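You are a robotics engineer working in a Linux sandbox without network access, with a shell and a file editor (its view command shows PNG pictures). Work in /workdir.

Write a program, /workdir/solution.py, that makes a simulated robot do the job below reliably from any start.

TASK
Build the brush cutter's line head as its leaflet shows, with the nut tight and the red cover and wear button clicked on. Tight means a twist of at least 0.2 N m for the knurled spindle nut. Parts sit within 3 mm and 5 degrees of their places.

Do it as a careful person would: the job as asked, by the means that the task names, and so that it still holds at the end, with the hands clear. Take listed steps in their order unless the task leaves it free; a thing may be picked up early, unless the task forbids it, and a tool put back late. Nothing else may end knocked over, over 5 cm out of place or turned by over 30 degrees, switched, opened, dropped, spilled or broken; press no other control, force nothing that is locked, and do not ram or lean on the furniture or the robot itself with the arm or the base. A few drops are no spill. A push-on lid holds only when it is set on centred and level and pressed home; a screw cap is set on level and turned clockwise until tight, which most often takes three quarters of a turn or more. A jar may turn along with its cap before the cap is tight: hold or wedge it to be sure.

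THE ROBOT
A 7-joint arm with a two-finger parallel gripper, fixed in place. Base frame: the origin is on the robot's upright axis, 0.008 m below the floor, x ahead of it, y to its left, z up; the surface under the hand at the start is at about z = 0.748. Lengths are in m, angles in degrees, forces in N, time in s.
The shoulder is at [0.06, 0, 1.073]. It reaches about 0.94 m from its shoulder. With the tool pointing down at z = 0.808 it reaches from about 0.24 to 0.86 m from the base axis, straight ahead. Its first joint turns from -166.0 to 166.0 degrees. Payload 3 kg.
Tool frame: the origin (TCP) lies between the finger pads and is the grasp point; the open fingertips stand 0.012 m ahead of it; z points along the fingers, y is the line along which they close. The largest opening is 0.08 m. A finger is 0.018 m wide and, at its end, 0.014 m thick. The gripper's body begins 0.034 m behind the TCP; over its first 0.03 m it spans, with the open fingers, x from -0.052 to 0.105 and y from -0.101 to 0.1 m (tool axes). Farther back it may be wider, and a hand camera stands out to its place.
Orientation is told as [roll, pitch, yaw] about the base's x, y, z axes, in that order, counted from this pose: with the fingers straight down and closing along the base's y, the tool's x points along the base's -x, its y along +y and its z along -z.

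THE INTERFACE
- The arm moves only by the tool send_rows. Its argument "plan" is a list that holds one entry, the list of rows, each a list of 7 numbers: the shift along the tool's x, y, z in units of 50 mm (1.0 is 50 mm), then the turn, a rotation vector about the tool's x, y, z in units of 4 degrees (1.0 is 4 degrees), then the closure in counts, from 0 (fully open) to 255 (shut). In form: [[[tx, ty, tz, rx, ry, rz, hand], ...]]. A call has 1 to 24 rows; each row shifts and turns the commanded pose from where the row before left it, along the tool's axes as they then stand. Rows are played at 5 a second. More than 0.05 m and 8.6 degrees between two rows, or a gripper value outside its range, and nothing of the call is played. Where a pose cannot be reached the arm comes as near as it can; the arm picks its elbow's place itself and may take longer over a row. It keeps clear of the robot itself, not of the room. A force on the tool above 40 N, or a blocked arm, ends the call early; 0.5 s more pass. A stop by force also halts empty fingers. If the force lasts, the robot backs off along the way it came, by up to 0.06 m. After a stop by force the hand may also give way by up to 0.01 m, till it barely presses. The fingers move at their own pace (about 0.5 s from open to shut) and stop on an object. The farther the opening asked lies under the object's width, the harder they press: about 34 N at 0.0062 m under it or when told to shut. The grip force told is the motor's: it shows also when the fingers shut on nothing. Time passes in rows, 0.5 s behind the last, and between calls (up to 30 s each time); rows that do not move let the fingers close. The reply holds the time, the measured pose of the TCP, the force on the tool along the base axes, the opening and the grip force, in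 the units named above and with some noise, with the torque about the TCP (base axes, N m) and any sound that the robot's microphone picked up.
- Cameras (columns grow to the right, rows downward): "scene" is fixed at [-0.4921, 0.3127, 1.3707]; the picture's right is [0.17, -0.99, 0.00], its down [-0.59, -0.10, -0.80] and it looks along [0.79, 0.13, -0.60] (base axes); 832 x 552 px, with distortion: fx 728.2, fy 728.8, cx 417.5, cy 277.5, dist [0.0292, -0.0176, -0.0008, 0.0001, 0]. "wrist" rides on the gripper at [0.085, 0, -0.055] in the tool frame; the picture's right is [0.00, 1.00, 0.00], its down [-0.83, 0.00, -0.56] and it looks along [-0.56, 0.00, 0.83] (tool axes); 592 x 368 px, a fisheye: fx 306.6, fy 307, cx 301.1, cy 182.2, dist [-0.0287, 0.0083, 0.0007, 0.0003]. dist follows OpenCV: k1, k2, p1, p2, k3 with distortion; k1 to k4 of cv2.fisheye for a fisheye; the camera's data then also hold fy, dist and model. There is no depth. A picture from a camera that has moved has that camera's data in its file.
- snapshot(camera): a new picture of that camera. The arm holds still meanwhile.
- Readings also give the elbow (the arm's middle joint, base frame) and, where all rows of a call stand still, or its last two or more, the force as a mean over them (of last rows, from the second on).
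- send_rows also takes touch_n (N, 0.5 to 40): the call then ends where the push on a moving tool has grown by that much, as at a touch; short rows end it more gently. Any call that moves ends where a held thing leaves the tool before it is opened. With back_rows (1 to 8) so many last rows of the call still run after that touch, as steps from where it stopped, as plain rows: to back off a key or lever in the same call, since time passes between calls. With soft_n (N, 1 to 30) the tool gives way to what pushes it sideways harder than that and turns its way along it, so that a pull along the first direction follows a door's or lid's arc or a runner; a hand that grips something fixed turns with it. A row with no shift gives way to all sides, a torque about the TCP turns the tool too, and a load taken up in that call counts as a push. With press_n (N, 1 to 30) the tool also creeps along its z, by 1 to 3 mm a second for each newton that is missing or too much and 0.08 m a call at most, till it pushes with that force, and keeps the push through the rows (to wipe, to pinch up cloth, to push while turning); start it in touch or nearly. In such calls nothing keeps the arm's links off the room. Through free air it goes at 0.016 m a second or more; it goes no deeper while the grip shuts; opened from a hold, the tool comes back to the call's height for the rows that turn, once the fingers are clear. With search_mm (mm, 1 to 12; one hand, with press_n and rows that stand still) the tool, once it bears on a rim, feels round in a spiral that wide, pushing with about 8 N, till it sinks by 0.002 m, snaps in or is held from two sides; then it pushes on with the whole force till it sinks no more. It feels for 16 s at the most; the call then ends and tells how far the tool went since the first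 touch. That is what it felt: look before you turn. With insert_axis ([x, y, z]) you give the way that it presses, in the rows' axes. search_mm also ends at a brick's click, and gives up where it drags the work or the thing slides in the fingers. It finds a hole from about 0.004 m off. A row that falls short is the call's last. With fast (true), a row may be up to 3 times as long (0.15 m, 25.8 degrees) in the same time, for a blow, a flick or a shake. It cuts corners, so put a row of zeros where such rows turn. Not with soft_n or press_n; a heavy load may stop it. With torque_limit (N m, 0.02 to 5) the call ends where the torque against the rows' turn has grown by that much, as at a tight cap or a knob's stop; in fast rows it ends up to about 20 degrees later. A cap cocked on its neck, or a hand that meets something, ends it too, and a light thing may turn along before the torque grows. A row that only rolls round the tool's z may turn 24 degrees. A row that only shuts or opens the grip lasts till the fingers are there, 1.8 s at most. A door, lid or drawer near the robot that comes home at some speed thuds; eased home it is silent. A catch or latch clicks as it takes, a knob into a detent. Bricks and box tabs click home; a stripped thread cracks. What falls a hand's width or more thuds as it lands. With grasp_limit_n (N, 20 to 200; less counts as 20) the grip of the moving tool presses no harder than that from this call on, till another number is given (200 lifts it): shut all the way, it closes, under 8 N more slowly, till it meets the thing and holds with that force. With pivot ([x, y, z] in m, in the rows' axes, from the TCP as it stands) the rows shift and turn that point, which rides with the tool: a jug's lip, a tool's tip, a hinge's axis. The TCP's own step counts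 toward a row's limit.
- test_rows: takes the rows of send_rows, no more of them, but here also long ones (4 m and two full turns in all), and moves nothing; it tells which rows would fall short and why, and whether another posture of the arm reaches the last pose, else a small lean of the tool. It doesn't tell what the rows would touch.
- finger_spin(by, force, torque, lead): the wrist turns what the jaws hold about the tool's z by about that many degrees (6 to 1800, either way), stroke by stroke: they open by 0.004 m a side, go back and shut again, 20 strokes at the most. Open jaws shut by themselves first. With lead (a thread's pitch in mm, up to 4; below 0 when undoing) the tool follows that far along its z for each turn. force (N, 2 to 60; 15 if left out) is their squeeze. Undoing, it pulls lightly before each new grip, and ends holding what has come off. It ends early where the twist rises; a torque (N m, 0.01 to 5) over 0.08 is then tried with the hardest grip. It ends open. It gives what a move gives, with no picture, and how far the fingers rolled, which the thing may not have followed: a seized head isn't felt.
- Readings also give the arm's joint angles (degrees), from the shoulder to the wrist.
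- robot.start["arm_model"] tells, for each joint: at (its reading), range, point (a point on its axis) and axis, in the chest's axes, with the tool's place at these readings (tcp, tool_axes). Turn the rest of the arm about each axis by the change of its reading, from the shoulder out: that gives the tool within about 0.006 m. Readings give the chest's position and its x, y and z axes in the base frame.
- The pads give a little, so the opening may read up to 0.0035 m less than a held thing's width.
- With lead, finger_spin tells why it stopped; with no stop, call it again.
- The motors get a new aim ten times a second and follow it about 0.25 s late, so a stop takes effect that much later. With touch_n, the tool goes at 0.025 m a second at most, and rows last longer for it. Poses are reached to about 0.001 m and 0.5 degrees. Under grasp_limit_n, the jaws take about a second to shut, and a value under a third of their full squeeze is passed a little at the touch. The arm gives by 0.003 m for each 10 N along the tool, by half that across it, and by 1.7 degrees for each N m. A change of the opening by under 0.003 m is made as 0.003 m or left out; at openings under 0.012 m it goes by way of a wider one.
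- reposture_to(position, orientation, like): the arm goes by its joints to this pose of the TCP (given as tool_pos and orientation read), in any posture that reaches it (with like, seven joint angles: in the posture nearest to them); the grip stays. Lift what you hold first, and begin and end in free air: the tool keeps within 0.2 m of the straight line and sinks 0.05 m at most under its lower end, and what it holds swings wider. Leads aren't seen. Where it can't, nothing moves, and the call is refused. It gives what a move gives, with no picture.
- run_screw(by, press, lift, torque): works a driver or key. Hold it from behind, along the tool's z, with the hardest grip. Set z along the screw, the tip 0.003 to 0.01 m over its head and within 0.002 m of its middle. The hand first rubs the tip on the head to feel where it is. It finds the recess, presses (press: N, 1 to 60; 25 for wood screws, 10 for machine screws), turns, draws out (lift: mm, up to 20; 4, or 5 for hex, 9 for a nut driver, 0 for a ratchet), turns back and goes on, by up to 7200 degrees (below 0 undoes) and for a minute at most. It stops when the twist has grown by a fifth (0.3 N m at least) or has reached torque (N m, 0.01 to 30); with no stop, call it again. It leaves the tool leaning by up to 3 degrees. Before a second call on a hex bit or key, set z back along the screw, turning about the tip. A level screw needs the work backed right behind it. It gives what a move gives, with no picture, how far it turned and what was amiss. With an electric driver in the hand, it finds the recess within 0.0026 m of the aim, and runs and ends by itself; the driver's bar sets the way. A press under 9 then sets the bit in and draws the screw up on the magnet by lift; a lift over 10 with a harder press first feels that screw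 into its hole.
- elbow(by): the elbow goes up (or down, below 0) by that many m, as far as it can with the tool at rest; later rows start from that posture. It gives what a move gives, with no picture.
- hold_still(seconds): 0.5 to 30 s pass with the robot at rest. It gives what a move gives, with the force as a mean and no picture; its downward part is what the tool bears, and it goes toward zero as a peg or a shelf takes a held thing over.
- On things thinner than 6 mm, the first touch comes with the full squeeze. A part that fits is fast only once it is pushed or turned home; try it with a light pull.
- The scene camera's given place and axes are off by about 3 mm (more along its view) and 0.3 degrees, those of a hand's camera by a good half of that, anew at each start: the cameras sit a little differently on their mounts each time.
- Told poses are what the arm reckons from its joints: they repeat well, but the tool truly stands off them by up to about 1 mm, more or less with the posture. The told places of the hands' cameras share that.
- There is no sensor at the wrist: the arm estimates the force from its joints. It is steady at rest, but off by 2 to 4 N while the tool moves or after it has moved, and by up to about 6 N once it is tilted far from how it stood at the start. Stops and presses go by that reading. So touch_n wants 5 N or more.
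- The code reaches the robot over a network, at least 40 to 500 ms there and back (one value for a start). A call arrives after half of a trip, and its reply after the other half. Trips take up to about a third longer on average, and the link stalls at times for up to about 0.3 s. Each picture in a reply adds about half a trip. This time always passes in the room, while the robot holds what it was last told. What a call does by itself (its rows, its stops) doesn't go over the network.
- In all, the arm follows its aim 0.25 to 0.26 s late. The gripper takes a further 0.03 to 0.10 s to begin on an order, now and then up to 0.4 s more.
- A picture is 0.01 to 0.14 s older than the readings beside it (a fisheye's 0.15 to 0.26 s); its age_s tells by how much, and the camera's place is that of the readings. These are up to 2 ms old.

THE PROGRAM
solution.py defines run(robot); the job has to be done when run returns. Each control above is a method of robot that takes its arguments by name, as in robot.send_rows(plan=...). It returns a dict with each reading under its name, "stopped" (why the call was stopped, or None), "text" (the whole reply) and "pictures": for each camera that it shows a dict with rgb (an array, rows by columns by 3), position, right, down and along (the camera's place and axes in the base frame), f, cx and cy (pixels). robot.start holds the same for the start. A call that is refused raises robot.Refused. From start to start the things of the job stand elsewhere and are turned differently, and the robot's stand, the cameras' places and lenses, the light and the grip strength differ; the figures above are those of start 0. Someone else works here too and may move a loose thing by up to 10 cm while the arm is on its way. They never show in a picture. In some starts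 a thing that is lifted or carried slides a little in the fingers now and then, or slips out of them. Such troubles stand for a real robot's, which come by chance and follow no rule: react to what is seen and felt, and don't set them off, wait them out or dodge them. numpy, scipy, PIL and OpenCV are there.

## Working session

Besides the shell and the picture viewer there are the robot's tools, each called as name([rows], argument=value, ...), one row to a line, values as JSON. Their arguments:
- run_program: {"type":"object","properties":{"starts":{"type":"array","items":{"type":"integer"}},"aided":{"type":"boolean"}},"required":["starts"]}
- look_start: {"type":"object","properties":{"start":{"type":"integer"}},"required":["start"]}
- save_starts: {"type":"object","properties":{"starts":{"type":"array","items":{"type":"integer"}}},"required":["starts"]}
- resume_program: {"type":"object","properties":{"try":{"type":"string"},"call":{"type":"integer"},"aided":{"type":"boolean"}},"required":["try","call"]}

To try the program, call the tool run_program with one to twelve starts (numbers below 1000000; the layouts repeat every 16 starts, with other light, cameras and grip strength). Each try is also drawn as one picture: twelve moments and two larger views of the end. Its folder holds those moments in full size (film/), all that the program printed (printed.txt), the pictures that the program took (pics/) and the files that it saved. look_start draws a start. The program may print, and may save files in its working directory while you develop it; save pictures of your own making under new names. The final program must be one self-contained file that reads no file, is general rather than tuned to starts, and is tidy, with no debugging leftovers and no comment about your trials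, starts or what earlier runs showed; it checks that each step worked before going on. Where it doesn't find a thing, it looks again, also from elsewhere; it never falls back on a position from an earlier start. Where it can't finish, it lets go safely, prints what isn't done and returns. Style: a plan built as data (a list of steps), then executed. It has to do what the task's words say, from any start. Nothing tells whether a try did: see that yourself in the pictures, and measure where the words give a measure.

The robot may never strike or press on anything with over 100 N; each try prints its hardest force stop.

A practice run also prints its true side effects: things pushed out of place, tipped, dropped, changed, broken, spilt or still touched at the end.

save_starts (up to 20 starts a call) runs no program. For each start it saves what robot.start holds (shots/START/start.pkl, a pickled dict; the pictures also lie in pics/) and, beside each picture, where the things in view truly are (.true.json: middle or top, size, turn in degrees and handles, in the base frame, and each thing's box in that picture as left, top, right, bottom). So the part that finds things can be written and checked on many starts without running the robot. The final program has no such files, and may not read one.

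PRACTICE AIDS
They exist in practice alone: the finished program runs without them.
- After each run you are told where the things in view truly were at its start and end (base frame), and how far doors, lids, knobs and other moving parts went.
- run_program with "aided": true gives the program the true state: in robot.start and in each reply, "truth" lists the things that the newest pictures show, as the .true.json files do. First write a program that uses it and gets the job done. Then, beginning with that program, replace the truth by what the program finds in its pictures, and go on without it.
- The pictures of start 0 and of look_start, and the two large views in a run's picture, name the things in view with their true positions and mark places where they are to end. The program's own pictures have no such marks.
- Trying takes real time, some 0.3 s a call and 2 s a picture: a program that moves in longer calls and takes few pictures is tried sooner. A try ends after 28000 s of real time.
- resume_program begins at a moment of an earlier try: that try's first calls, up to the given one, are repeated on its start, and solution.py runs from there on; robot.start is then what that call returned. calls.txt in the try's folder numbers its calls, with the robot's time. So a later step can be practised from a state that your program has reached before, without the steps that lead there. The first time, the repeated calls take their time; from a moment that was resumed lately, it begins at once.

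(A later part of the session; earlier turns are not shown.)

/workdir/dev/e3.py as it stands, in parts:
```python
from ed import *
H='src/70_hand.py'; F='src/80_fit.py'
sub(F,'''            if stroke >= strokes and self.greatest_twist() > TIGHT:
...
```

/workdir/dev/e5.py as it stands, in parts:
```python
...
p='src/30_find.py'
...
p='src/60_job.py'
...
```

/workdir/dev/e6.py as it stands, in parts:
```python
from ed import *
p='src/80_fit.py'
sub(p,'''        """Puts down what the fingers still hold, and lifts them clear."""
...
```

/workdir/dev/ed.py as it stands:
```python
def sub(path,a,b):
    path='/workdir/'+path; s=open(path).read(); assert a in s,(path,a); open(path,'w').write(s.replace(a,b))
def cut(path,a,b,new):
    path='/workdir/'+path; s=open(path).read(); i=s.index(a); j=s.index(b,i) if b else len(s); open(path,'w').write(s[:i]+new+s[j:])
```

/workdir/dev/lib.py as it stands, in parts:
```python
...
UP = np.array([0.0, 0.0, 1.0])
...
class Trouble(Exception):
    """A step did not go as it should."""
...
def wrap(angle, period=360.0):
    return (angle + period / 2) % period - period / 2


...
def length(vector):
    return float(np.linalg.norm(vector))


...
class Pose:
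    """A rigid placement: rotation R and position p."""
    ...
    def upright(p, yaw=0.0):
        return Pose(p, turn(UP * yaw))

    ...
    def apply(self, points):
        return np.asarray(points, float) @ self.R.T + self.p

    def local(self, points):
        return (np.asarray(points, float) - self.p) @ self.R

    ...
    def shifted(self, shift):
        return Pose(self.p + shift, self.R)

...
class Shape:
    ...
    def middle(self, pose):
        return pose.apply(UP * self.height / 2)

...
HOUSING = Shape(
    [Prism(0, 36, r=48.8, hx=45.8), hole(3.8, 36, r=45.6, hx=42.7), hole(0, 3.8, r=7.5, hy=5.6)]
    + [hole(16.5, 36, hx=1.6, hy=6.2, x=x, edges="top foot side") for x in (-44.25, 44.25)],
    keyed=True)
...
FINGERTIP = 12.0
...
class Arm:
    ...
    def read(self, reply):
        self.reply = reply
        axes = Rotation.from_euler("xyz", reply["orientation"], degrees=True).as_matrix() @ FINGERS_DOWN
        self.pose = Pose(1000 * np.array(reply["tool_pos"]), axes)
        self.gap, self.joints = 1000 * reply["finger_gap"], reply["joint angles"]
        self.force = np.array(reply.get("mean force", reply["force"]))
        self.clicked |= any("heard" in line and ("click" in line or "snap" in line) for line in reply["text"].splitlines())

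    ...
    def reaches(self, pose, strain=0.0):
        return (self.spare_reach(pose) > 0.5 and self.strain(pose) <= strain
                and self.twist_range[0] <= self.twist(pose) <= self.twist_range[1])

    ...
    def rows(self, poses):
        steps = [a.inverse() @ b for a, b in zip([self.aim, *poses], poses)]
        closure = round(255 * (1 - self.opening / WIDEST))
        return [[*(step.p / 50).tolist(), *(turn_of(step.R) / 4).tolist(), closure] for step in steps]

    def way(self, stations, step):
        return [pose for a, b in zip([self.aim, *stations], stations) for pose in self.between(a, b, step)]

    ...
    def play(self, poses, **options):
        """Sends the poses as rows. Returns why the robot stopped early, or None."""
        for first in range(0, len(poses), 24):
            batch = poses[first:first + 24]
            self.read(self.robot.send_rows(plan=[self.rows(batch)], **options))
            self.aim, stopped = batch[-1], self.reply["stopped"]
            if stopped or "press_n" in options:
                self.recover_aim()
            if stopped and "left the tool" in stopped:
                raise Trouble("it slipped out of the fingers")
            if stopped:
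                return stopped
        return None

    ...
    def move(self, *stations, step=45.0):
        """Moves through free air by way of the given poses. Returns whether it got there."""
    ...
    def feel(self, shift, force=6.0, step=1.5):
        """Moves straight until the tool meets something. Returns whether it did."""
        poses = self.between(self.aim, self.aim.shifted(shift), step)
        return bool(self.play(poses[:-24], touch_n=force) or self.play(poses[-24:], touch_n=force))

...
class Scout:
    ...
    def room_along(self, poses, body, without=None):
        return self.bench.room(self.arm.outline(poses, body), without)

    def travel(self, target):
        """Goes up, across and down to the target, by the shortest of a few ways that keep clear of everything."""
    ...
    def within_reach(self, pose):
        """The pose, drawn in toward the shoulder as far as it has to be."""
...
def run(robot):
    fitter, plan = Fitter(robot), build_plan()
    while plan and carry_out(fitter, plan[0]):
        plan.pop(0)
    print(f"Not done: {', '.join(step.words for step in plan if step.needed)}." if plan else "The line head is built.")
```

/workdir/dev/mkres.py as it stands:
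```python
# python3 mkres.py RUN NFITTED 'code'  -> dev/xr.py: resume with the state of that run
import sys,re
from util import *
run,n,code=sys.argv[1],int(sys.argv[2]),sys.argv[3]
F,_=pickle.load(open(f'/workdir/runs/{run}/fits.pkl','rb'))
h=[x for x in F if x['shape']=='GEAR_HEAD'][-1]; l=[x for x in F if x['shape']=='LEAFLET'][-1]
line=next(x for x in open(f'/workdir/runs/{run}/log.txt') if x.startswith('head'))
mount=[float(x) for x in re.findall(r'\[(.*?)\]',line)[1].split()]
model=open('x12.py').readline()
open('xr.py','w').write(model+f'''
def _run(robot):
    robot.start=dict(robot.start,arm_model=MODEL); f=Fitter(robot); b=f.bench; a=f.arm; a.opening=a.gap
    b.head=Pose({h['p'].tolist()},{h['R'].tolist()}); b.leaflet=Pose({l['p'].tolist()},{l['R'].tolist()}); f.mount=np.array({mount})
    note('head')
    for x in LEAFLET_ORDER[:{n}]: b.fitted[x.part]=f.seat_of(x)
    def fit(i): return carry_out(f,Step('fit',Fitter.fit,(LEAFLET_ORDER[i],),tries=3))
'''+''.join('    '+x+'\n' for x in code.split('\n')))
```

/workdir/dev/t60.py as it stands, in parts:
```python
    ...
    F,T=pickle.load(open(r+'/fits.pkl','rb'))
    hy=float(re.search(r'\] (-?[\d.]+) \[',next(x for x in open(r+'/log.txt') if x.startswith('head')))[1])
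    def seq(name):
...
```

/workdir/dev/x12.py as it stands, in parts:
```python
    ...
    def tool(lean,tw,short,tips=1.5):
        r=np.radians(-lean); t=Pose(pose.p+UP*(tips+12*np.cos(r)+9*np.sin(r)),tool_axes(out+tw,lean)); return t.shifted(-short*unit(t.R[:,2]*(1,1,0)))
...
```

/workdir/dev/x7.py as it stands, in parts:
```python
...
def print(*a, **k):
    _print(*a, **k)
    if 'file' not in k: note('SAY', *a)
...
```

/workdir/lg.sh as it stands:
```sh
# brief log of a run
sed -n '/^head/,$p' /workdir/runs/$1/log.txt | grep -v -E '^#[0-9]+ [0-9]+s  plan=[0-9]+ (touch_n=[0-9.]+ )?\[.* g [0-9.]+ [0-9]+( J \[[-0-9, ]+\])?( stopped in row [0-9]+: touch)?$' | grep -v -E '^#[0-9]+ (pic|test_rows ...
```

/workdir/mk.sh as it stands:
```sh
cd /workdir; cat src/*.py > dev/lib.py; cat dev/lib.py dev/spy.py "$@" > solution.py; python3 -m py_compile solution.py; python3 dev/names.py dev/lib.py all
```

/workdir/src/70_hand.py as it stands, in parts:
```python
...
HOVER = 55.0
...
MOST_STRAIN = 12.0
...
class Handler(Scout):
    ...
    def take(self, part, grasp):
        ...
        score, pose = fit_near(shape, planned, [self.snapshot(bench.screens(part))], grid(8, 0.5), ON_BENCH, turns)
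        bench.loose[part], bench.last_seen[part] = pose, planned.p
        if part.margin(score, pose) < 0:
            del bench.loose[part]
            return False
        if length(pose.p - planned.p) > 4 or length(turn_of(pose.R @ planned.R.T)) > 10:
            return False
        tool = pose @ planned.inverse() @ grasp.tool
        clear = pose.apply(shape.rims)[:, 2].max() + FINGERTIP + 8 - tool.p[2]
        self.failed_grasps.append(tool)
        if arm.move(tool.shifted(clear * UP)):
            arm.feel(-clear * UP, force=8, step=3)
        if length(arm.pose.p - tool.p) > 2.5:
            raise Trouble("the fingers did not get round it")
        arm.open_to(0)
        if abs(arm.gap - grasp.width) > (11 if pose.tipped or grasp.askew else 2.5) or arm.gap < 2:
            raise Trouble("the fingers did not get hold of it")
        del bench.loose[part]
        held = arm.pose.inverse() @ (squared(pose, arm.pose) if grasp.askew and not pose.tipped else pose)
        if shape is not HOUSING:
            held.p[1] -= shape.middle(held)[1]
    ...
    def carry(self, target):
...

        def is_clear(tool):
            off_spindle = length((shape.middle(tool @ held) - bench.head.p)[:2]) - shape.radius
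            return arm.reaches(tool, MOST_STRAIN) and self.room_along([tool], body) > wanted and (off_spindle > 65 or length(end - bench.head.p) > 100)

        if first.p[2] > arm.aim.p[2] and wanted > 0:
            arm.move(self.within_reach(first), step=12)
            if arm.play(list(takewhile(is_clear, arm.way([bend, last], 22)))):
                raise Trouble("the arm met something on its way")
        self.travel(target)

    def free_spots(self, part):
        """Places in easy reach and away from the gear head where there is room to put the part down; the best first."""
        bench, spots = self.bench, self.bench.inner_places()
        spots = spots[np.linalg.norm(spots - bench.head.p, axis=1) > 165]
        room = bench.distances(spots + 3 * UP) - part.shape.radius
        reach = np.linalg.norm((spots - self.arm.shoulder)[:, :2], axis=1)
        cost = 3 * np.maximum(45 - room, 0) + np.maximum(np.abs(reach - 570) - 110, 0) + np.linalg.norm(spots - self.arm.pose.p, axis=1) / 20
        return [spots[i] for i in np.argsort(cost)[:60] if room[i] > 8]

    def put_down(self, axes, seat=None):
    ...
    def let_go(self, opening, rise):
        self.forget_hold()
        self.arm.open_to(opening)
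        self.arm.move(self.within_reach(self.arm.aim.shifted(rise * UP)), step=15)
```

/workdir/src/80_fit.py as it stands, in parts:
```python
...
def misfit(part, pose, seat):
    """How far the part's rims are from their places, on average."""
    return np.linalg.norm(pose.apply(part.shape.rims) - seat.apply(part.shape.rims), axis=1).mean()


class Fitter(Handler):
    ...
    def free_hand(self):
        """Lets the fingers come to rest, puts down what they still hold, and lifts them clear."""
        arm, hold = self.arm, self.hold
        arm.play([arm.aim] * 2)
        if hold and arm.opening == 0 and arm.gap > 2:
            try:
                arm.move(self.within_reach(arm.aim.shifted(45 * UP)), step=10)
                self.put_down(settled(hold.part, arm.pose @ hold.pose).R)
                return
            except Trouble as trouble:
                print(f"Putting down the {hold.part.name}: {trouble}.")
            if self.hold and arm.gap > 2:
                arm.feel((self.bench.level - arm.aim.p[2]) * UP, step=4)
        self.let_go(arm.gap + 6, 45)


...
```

```bash
cd /workdir/dev && cat > t62.py <<'E'
from util import *
import re,os
n=0;rows=[]
for r in sorted(glob.glob('/workdir/runs/0[1-7]*')):
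    if not os.path.exists(r+'/log.txt'): continue
    L=open(r+'/log.txt').read().split('\n')
    if not any('is built' in l or 'Not done' in l for l in L): continue
    h=next((x for x in L if x.startswith('head [')),None)
    if not h: continue
    head=Pose.upright(np.array(re.findall(r'\[(.*?)\]',h)[0].split(),float),float(re.search(r'\] (-?[\d.]+)',h)[1]))
    n+=1
    for i,l in enumerate(L):
        if 'left the tool' in l and l.startswith('#'):
            key=next(x for x in L[i::-1] if x.startswith('TAKE')).split(' [')[0].split()[-1]
            at=head.local(np.array(eval(re.findall(r'\[.*?\]',l)[0]))).round(); end=None
            for m in L[i+1:i+60]:
                if m.startswith('TAKE') or m.startswith('  UNKNOWN'):
                    if m[:m.index('[')].split()[-1]==key: end=np.array(m[m.index('[')+1:m.index(']')].split(),float); tilt=m.split('tilt')[1].split()[0]; break
            rows.append((key,at[2],'%s %s z%d r%d -> %s %s'%(r.split('/')[-1],key,at[2],length(at[:2]),'?' if end is None else '%d mm t%s z%d'%(length((end-at)[:2]),tilt,end[2]),'' if any('is built' in l for l in L) else 'FAIL')))
print(n,'runs',len(rows),'drops')
for k,z,t in sorted(rows): print(t)
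E
python3 t62.py
```

```text
136 runs 71 drops
055_start121919 button z62 r170 -> 16 mm t0 z8 
035_start111 button z63 r99 -> 54 mm t180 z8 FAIL
055_start816857 button z155 r83 -> 84 mm t180 z8 
068_start141867 button z155 r94 -> 18 mm t0 z8 
019_start7 cover z66 r283 -> 2 mm t0 z10 
030_start102 cover z66 r163 -> 37 mm t0 z10 
030_start107 cover z66 r268 -> 5 mm t0 z10 
038_start122 cover z66 r318 -> 1 mm t0 z11 
067_start296269 cover z66 r136 -> 23 mm t0 z11 
068_start141867 cover z66 r162 -> 9 mm t0 z10 
073_start209647 cover z66 r127 -> 16 mm t0 z12 
073_start405025 cover z66 r190 -> 41 mm t0 z10 
069_start177764 cover z67 r173 -> 33 mm t0 z10 
067_start393040 cover z160 r156 -> 2 mm t0 z10 
030_start107 cover z161 r103 -> 50 mm t0 z0 
038_start113 cover z191 r111 -> 49 mm t0 z10 
019_start8 cover z192 r103 -> 16 mm t0 z10 
015_start2 cup z58 r200 -> 1 mm t0 z6 FAIL
019_start8 cup z58 r211 -> 1 mm t0 z6 
068_start411553 cup z58 r153 -> 160 mm t0 z0 
019_start11 eyelet z58 r143 -> 31 mm t90 z9 
019_start11 eyelet z58 r159 -> 27 mm t0 z10 
038_start120 eyelet z60 r131 -> 39 mm t0 z10 
068_start141867 eyelet z60 r178 -> 32 mm t0 z10 
021_start1 eyelet z61 r89 -> 53 mm t90 z6 
047_start2007 eyelet z61 r167 -> 37 mm t0 z10 
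047_start2009 eyelet z61 r150 -> 222 mm t0 z0 
067_start431180 eyelet z61 r160 -> 34 mm t0 z10 
047_start2009 eyelet z111 r150 -> 0 mm t0 z10 
030_start100 eyelet z130 r105 -> 47 mm t0 z10 
019_start11 eyelet z131 r13 -> 131 mm t90 z6 
068_start469641 eyelet z132 r44 -> 10 mm t0 z17 FAIL
015_start2 eyelet z135 r44 -> 30 mm t0 z10 FAIL
015_start4 eyelet z135 r110 -> 50 mm t0 z9 
068_start148710 housing z70 r153 -> 59 mm t0 z18 
018_start4 housing z71 r85 -> 52 mm t0 z17 
038_start121 housing z72 r86 -> 53 mm t0 z18 
030_start107 knob z65 r165 -> 19 mm t0 z14 
038_start120 knob z66 r119 -> 11 mm t0 z15 
047_start2011 knob z66 r165 -> 26 mm t0 z14 
055_start816857 knob z68 r96 -> 2 mm t0 z15 
068_start802131 knob z69 r106 -> 37 mm t0 z15 
069_start177764 knob z69 r119 -> 73 mm t180 z14 
067_start296269 knob z146 r98 -> 50 mm t180 z28 
035_start112 nut z63 r140 -> 43 mm t180 z10 
035_start112 nut z63 r170 -> 1 mm t0 z0 
073_start405025 nut z63 r141 -> 36 mm t0 z11 
055_start816857 nut z132 r83 -> 59 mm t180 z12 
038_start122 plate z59 r202 -> 2 mm t0 z7 
047_start2011 plate z60 r182 -> 34 mm t0 z6 
048_start884375 plate z60 r149 -> 1 mm t0 z6 
015_start3 plate z61 r138 -> 34 mm t0 z6 FAIL
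068_start469641 plate z61 r101 -> 1 mm t0 z0 FAIL
068_start802131 plate z61 r170 -> 2 mm t0 z7 
073_start217932 plate z62 r109 -> 11 mm t0 z6 
069_start177764 spool z84 r159 -> 3 mm t0 z19 
073_start209647 spool z84 r139 -> 5 mm t0 z20 
055_start816857 spool z85 r145 -> 6 mm t0 z20 
067_start296269 spool z85 r111 -> 51 mm t0 z0 
038_start119 spool z86 r254 -> 14 mm t0 z19 
047_start2003 spool z86 r89 -> 0 mm t0 z19 
055_start683707 spool z86 r110 -> 43 mm t0 z19 
067_start296269 spool z86 r181 -> 38 mm t0 z20 
068_start148710 spool z86 r99 -> 12 mm t0 z19 
069_start177106 spool z86 r170 -> 10 mm t0 z20 
030_start102 spool z162 r91 -> 20 mm t0 z19 
019_start12 spring z60 r122 -> 87 mm t0 z0 
019_start9 spring z61 r132 -> 10 mm t0 z10 
021_start3 spring z61 r130 -> 17 mm t0 z11 
068_start411553 spring z61 r161 -> 64 mm t0 z0 
030_start104 spring z133 r95 -> 115 mm t90 z11 
```

```bash
cd /workdir && sh lg.sh 073_start217932 | sed -n '/TAKE bump spring/,/TAKE line spool/p' | cut -c1-170 | awk 'NR<12 || NR>40'; echo; for f in runs/06[789]*/log.txt; do sed -n '/TAKE bump spring/,/INSPECT bump spring/p' $f | grep "over" | awk '{printf "%s ", $2}'; echo -n "| "; done
```

```text
TAKE bump spring [ 129. -195.    0.] tilt 0 lean 0 twist 0 w 22 cost 0
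  bias 68 0.48 [-0.41  0.38  0.34 -0.    0.06  0.  ] true [ 0.3  0.7 -1.2] 0
  slip 69 0.51 [ 0.7   0.03 -0.25 -0.   -0.06  0.  ] true [ 0.9  0.5 -1. ] 0
  over 8.3 [0.45 0.47]
  over 4.1 [-0.15 -0.48]
  over 3.8 [-0.89  0.21]
  over 3.9 [ 0.05 -0.26]
  over 3.7 [-0.62  0.64]
  over 3.8 [0.68 0.12]
  over 3.8 [ 0.47 -0.1 ]
  over 3.7 [-0.01 -0.44]
  over 3.2 [-0.95  0.5 ]
  over 3.2 [ 0.35 -0.3 ]
  over 3.1 [-0.25  0.75]
SAY Trying to fit the bump spring: it does not go down on its seat.
TAKE bump spring [ 120. -120.    0.] tilt 0 lean 0 twist -2 w 22 cost 0
  bias 71 0.40 [-0.43  0.35 -0.15 -0.    0.   -0.  ] true [-0.3  0.5 -1.2] 0
  slip 72 0.50 [0.23 0.14 0.23 0.   0.02 0.  ] true [-0.   0.6 -1.3] 0
  over 0.6 [-0.62  0.19]
INSPECT bump spring 0.74 [-0.62  0.42  0.31] -0.0 true (array([-0.6, -0.1,  2.2]), 0)
TAKE line spool [-118.  -59.   -0.] tilt 0 lean 0 twist -10 w 36 cost 1

5.0 5.2 0.4 | 5.1 0.9 | 1.1 | 0.6 | 4.5 5.4 0.2 | 1.1 | 0.7 | 6.1 2.0 | 0.4 | 4.6 4.8 0.7 | 0.4 7.5 0.7 0.4 4.6 0.3 | 0.7 | 0.5 7.5 0.5 0.5 0.6 | 0.8 | 3.7 4.2 3.5 4.8 4.4 5.0 3.5 -0.8 | 0.7 | 4.7 0.7 | | 0.6 | 0.2 | 5.1 4.5 5.0 0.6 | 0.8 | 5.1 1.1 | 4.4 0.6 | 0.7 | 1.0 | 4.6 1.2 | 0.5 | 0.6 | -1.2 | 0.7 | 0.8 | 0.5 | 0.5 | 5.0 0.8 | 0.5 | 
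```

```bash
cd /workdir/dev && python3 - <<'E'
from ed import *
sub('src/70_hand.py','''        clear = pose.apply(shape.rims)[:, 2].max() + FINGERTIP + 8 - tool.p[2]
        self.failed_grasps.append(tool)
        if arm.move(tool.shifted(clear * UP)):
            arm.feel(-clear * UP, force=8, step=3)
''','''        self.failed_grasps.append(tool)
        if arm.move(self.within_reach(tool.shifted(HOVER * UP))):
            arm.feel(tool.p - arm.aim.p, force=8, step=3)
''')
sub('src/70_hand.py','''        def is_clear(tool):
            off_spindle = length((shape.middle(tool @ held) - bench.head.p)[:2]) - shape.radius
            return arm.reaches(tool, MOST_STRAIN) and self.room_along([tool], body) > wanted and (off_spindle > 65 or length(end - bench.head.p) > 100)

        if first.p[2] > arm.aim.p[2] and wanted > 0:
            arm.move(self.within_reach(first), step=12)
            if arm.play(list(takewhile(is_clear, arm.way([bend, last], 22)))):
                raise Trouble("the arm met something on its way")
        self.travel(target)
''','''        def is_clear(tool):
            has_to_rise = length(end - bench.head.p) < 100 and length((shape.middle(tool @ held) - bench.head.p)[:2]) < shape.radius + 65
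            return arm.reaches(tool, MOST_STRAIN) and self.room_along([tool], body) > wanted and not has_to_rise

        if first.p[2] < arm.aim.p[2]:
            self.ease_up()
        elif wanted > 0:
            arm.move(self.within_reach(first), step=12)
            if arm.play(list(takewhile(is_clear, arm.way([bend, last], 14)))):
                raise Trouble("the arm met something on its way")
        self.travel(target)

    def ease_up(self):
        """Lifts the held part gently, since it may sit on the gear head; one that sticks there is let go."""
        arm = self.arm
        if arm.feel(self.within_reach(arm.aim.shifted(45 * UP)).p - arm.aim.p, force=15, step=3):
            self.let_go(arm.gap + 6, 45)
            raise Trouble("it is stuck")
''')
sub('src/80_fit.py','''                arm.move(self.within_reach(arm.aim.shifted(45 * UP)), step=10)
''','')
sub('src/80_fit.py','''    """How far the part's rims are from their places, on average."""
    return np.linalg.norm(pose.apply(part.shape.rims) - seat.apply(part.shape.rims), axis=1).mean()
''','''    """How far the part is off its seat. Only the housing's turn shows well enough to count, by its arc at the rim."""
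    arc = HOUSING.radius * np.radians(wrap(pose.yaw - seat.yaw)) if part.shape is HOUSING else 0
    return np.hypot(length(pose.p - seat.p), arc)
''')
E
cd ..; sh mk.sh dev/x7.py; awk 'length>150' src/*.py; cat dev/x12.py | cut -c1-200; ls dev/*.py | tr '\n' ' '
```

```text
unused local seat in press_home
MODEL={'at': [94.02, -22.81, 13.48, 145.3, 6.2, 57.03, 103.18], 'range': [[-164.0, 164.0], [-99.0, 99.0], [-164.0, 164.0], [6.0, 174.0], [-164.0, 164.0], [-33.0, 179.0], [-209.0, 119.0]], 'point': [[0

def run(robot):
    s=Spy(robot); s.start=dict(robot.start,arm_model=MODEL); a=Arm(s); a.opening=49
    pose=Pose.upright((384.3,840.0,749.8)); out=a.outward(pose.p)
    def where():
        s.snapshot(camera='wrist'); return [(t['centre'],t['tilt']) for t in s.truth if t['name']=='wear button']
    def tool(lean,tw,short,tips=1.5):
        r=np.radians(-lean); t=Pose(pose.p+UP*(tips+12*np.cos(r)+9*np.sin(r)),tool_axes(out+tw,lean)); return t.shifted(-short*unit(t.R[:,2]*(1,1,0)))
    for lean,tw,short in ((-34,175,17),(-36,175,15),(-38,176,13),(-40,176,11),(-42,176,10)):
        t=tool(lean,tw,short); a.move(t.shifted(20*UP)); a.feel(-20*UP,force=8,step=2); print(lean,a.pose.p-t.p,'leant' in a.reply['text'],a.reply['joint angles']); hit='leant' in a.reply['text']
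        if lean==-38: s.snapshot(camera='scene')
        a.move(t.shifted(20*UP))
        if hit: break
    for lean,tw,short in ((-36,175,15),(-34,175,17)):
        t=tool(lean,tw,short); a.move(t.shifted(20*UP)); a.feel(-20*UP,force=8,step=2); a.open_to(0); print(lean,a.gap,where())
        a.move(t.shifted(20*UP),step=10); print(a.gap,where()); a.feel(-20*UP,force=8,step=2); a.open_to(49); print(where()); a.move(t.shifted(20*UP))
dev/cl.py dev/e1.py dev/e2.py dev/e3.py dev/e4.py dev/e5.py dev/e6.py dev/ed.py dev/final_v1.py dev/final_v2.py dev/fits.py dev/jj.py dev/lib.py dev/mkres.py dev/names.py dev/pc.py dev/show.py dev/spy.py dev/sum.py dev/t1.py dev/t10.py dev/t11.py dev/t12.py dev/t13.py dev/t14.py dev/t15.py dev/t16.py dev/t17.py dev/t18.py dev/t19.py dev/t2.py dev/t20.py dev/t21.py dev/t22.py dev/t23.py dev/t24.py dev/t25.py dev/t26.py dev/t27.py dev/t28.py dev/t29.py dev/t3.py dev/t30.py dev/t31.py dev/t32.py dev/t33.py dev/t34.py dev/t4.py dev/t40.py dev/t41.py dev/t42.py dev/t43.py dev/t44.py dev/t45.py dev/t46.py dev/t47.py dev/t5.py dev/t6.py dev/t60.py dev/t61.py dev/t62.py dev/t7.py dev/t8.py dev/t9.py dev/util.py dev/x1.py dev/x10.py dev/x11.py dev/x12.py dev/x2.py dev/x20.py dev/x21.py dev/x3.py dev/x4.py dev/x5.py dev/x6.py dev/x7.py dev/x8.py dev/x9.py dev/xlib.py dev/xr.py 
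```

```bash
cd /workdir/dev && python3 mkres.py 073_start921881 1 'b.loose[DRIVE_PLATE]=Pose.upright((92,621,b.level),-52)
b.loose[SPOOL_HOUSING]=Pose.upright((91,477,b.level),-35)
b.loose[SPINDLE_NUT]=Pose.upright((192,533,b.level),0)
fit(1); fit(2)
for i in (2,):
    x=LEAFLET_ORDER[i]; b.loose[x.part]=b.fitted.pop(x.part); b.last_seen.pop(x.part); fit(i)' && cd .. && sh mk.sh dev/x7.py dev/xr.py
```

```text
unused local seat in press_home
```

resume_program(try="072_start921881", call=76, aided=true)

```text
start 921881: the program ran to its end; ended at 321 s after 77 calls; force stops 0; side effects: none; picture: runs/078_start921881/film.png
truly, at the start (base frame, m): grass cup middle [0.393, 0.398, 0.739], turned -129.0 degrees; drive plate middle [0.092, 0.62, 0.739], turned -52.0 degrees; spool housing middle [0.091, 0.477, 0.751], turned -35.0 degrees; line eyelet middle [-0.008, 0.409, 0.742], turned -35.0 degrees; line eyelet middle [0.115, 0.765, 0.742], turned 153.0 degrees; bump spring middle [0.202, 0.464, 0.743], turned -48.0 degrees; wound line spool middle [0.431, 0.525, 0.752], turned 154.0 degrees; bump knob middle [0.267, 0.466, 0.747], turned -81.0 degrees; knurled spindle nut middle [0.192, 0.533, 0.744], turned 87.0 degrees; spool cover middle [0.57, 0.571, 0.743], turned 168.0 degrees; wear button middle [0.492, 0.415, 0.74], turned 62.0 degrees
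truly, at the end (base frame, m): spool housing middle [0.294, 0.578, 0.816], turned -4.0 degrees; line eyelet middle [-0.008, 0.409, 0.742], turned -35.0 degrees; line eyelet middle [0.115, 0.765, 0.742], turned 153.0 degrees; bump spring middle [0.202, 0.464, 0.743], turned -48.0 degrees; wound line spool middle [0.431, 0.525, 0.752], turned 154.0 degrees; bump knob middle [0.267, 0.466, 0.747], turned -81.0 degrees; knurled spindle nut middle [0.192, 0.533, 0.744], turned 87.0 degrees; spool cover middle [0.57, 0.571, 0.743], turned 168.0 degrees; wear button middle [0.492, 0.415, 0.74], turned 62.0 degrees; line head leaflet middle [0.389, 0.817, 0.865], turned -6.0 degrees; base gasket middle [0.697, 0.433, 0.748], turned -3.0 degrees; cylinder head middle [0.72, 0.562, 0.747], turned -3.0 degrees
Trying to fit: the fingers did not get round it.
```

```bash
cd /workdir && cut -c1-190 runs/078_start921881/log.txt | sed 's/ J \[[-0-9, ]*\]//' | sed -n '1,16p'; sh lg.sh 078_start921881 | cut -c1-160| tail -22; cd dev; python3 mkres.py 073_start217932 1 'x=LEAFLET_ORDER[1]; f.check(x)
for k in range(2):
    b.loose[x.part]=b.fitted.pop(x.part); b.last_seen.pop(x.part,0); fit(1)' && cd .. && sh mk.sh dev/x7.py dev/xr.py
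```

```text
head
#1 test_rows every row is in reach
TAKE drive plate [-205.   30.   -0.] tilt 0 lean 0 twist -69 w 44 cost 7
#2 179s  plan=3 [91.9, 621.1, 805.1] [0.0, -0.1, 17.8] F [0.0, -1.7, -1.0] Tz 0.02 g 60.0 0
#3 pic 1
#4 181s  plan=2 [91.9, 621.1, 805.1] [0.0, -0.1, 17.3] F [-0.1, -1.5, 0.2] Tz 0.03 g 60.0 0
#5 184s  plan=19 touch_n=8 [92.6, 621.1, 781.4] [-0.1, -0.1, 17.3] F [2.1, -1.0, 0.4] Tz 0.22 g 60.0 0 stopped in row 11: touch
SAY Trying to fit: the fingers did not get round it.
#6 185s  plan=2 [92.6, 621.1, 781.5] [0.0, -0.1, 17.3] F [2.2, -1.3, 0.4] Tz 0.22 g 60.0 0
#7 186s  plan=1 [92.7, 621.1, 781.5] [0.0, -0.1, 17.3] F [1.3, -0.7, -0.1] Tz 0.11 g 66.0 0
#8 187s  plan=4 [92.3, 620.8, 826.8] [0.0, -0.1, 17.3] F [1.1, -0.5, -0.1] Tz -0.06 g 66.0 0
#9 test_rows every row is in reach
TAKE drive plate [-205.   30.   -0.] tilt 0 lean 0 twist -40 w 44 cost 10
#10 190s  plan=8 [92.5, 621.1, 804.9] [-0.1, 0.1, 47.6] F [0.2, -1.0, 0.0] Tz 0.13 g 60.0 0
#11 pic 2
#12 192s  plan=2 [92.5, 621.1, 805.0] [-0.1, 0.1, 48.1] F [0.3, 0.3, -0.1] Tz 0.03 g 60.0 0
INSPECT drive plate 0.92 [ 0.19 -0.14  0.18] -0.1 true (array([ 0.2, -0.8, -0.1]), 0)
TAKE spool housing [-197. -114.    0.] tilt 0 lean 0 twist -75 w 4 cost 12
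SEARCH spool housing
  UNKNOWN spool housing [-179.  -59.   18.] tilt 0 pic 10
  UNKNOWN line eyelet [-292. -188.    9.] tilt 0 pic 10
  UNKNOWN line eyelet [-191.  175.    9.] tilt 0 pic 10
  UNKNOWN bump spring [ -86. -120.   10.] tilt 0 pic 10
  UNKNOWN wound line spool [139. -45.  19.] tilt 0 pic 10
  UNKNOWN bump knob [ -21. -114.   14.] tilt 0 pic 10
  UNKNOWN spool cover [275.   9.  10.] tilt 0 pic 10
  UNKNOWN wear button [ 207. -151.    7.] tilt 0 pic 10
EXAMINE spool housing 12 [-178.  -58.   18.] 0.76 tilt 0
TAKE spool housing [-179.  -58.    0.] tilt 0 lean 0 twist -68 w 4 cost 11
  bias 14 0.75 [-0.53  0.27  0.33 -0.    0.13 -0.  ] true [ 0.1 -1.2  0.4] 0
  slip 15 0.69 [-0.03  0.27  0.7   0.    0.27 -0.  ] true [ 0.5 -0.2  0.8] 0
  over 0.8 [0.43 0.02]
INSPECT spool housing 0.82 [-0.01  0.03 -0.31] 0.3 true (array([ 0.2, -0.8,  0.1]), 0)
TAKE spool housing [-0.  0. 64.] tilt 0 lean 0 twist -22 w 4 cost 11
  bias 19 0.77 [-0.16  0.   -0.49  0.    0.23 -0.  ] true [ 1.3 -0.9 -0.4] 0
  slip 20 0.71 [-0.07  0.18  0.41 -0.   -0.14  0.  ] true [ 1.4 -0.5  0.3] 0
  over -0.3 [-0.17  0.41]
INSPECT spool housing 0.84 [-0.45 -0.1  -0.43] -1.0 true (array([-0.8, -0.9,  0.1]), 0)
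unused local seat in press_home
```

resume_program(try="072_start217932", call=92, aided=true)

```text
start 217932: the program ran to its end; ended at 279 s after 43 calls; force stops 0; side effects: none; picture: runs/079_start217932/film.png
truly, at the start (base frame, m): grass cup middle [0.642, 0.193, 0.747], turned -175.0 degrees; drive plate middle [0.622, 0.463, 0.747], turned 57.0 degrees; spool housing middle [0.43, 0.491, 0.759], turned -35.0 degrees; line eyelet middle [0.401, 0.356, 0.751], turned 152.0 degrees; line eyelet middle [0.292, 0.382, 0.751], turned -53.0 degrees; bump spring middle [0.559, 0.085, 0.752], turned -128.0 degrees; wound line spool middle [0.49, 0.36, 0.76], turned -67.0 degrees; bump knob middle [0.469, 0.227, 0.755], turned 125.0 degrees; knurled spindle nut middle [0.591, 0.603, 0.752], turned 23.0 degrees; spool cover middle [0.762, 0.112, 0.751], turned 112.0 degrees; wear button middle [0.685, -0.014, 0.749], turned 122.0 degrees
truly, at the end (base frame, m): grass cup middle [0.613, 0.313, 0.797], turned 167.0 degrees; drive plate middle [0.613, 0.313, 0.8], turned -50.0 degrees; spool housing middle [0.43, 0.491, 0.759], turned -35.0 degrees; line eyelet middle [0.401, 0.356, 0.751], turned 152.0 degrees; line eyelet middle [0.292, 0.382, 0.751], turned -53.0 degrees; bump spring middle [0.559, 0.085, 0.752], turned -128.0 degrees; wound line spool middle [0.49, 0.36, 0.76], turned -67.0 degrees; bump knob middle [0.469, 0.227, 0.755], turned 125.0 degrees; knurled spindle nut middle [0.591, 0.603, 0.752], turned 23.0 degrees; spool cover middle [0.762, 0.112, 0.751], turned 112.0 degrees; wear button middle [0.685, -0.014, 0.749], turned 122.0 degrees; line head leaflet middle [0.85, 0.47, 0.874], turned -46.0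 degrees; cylinder head middle [0.91, 0.009, 0.755], turned -47.0 degrees; base gasket middle [0.804, -0.069, 0.757], turned -47.0 degrees
Trying to fit: the fingers did not get hold of it.
Trying to fit: the fingers did not get hold of it.
```

```bash
cd /workdir && sh mk.sh dev/x7.py
```

```text
unused local seat in press_home
```

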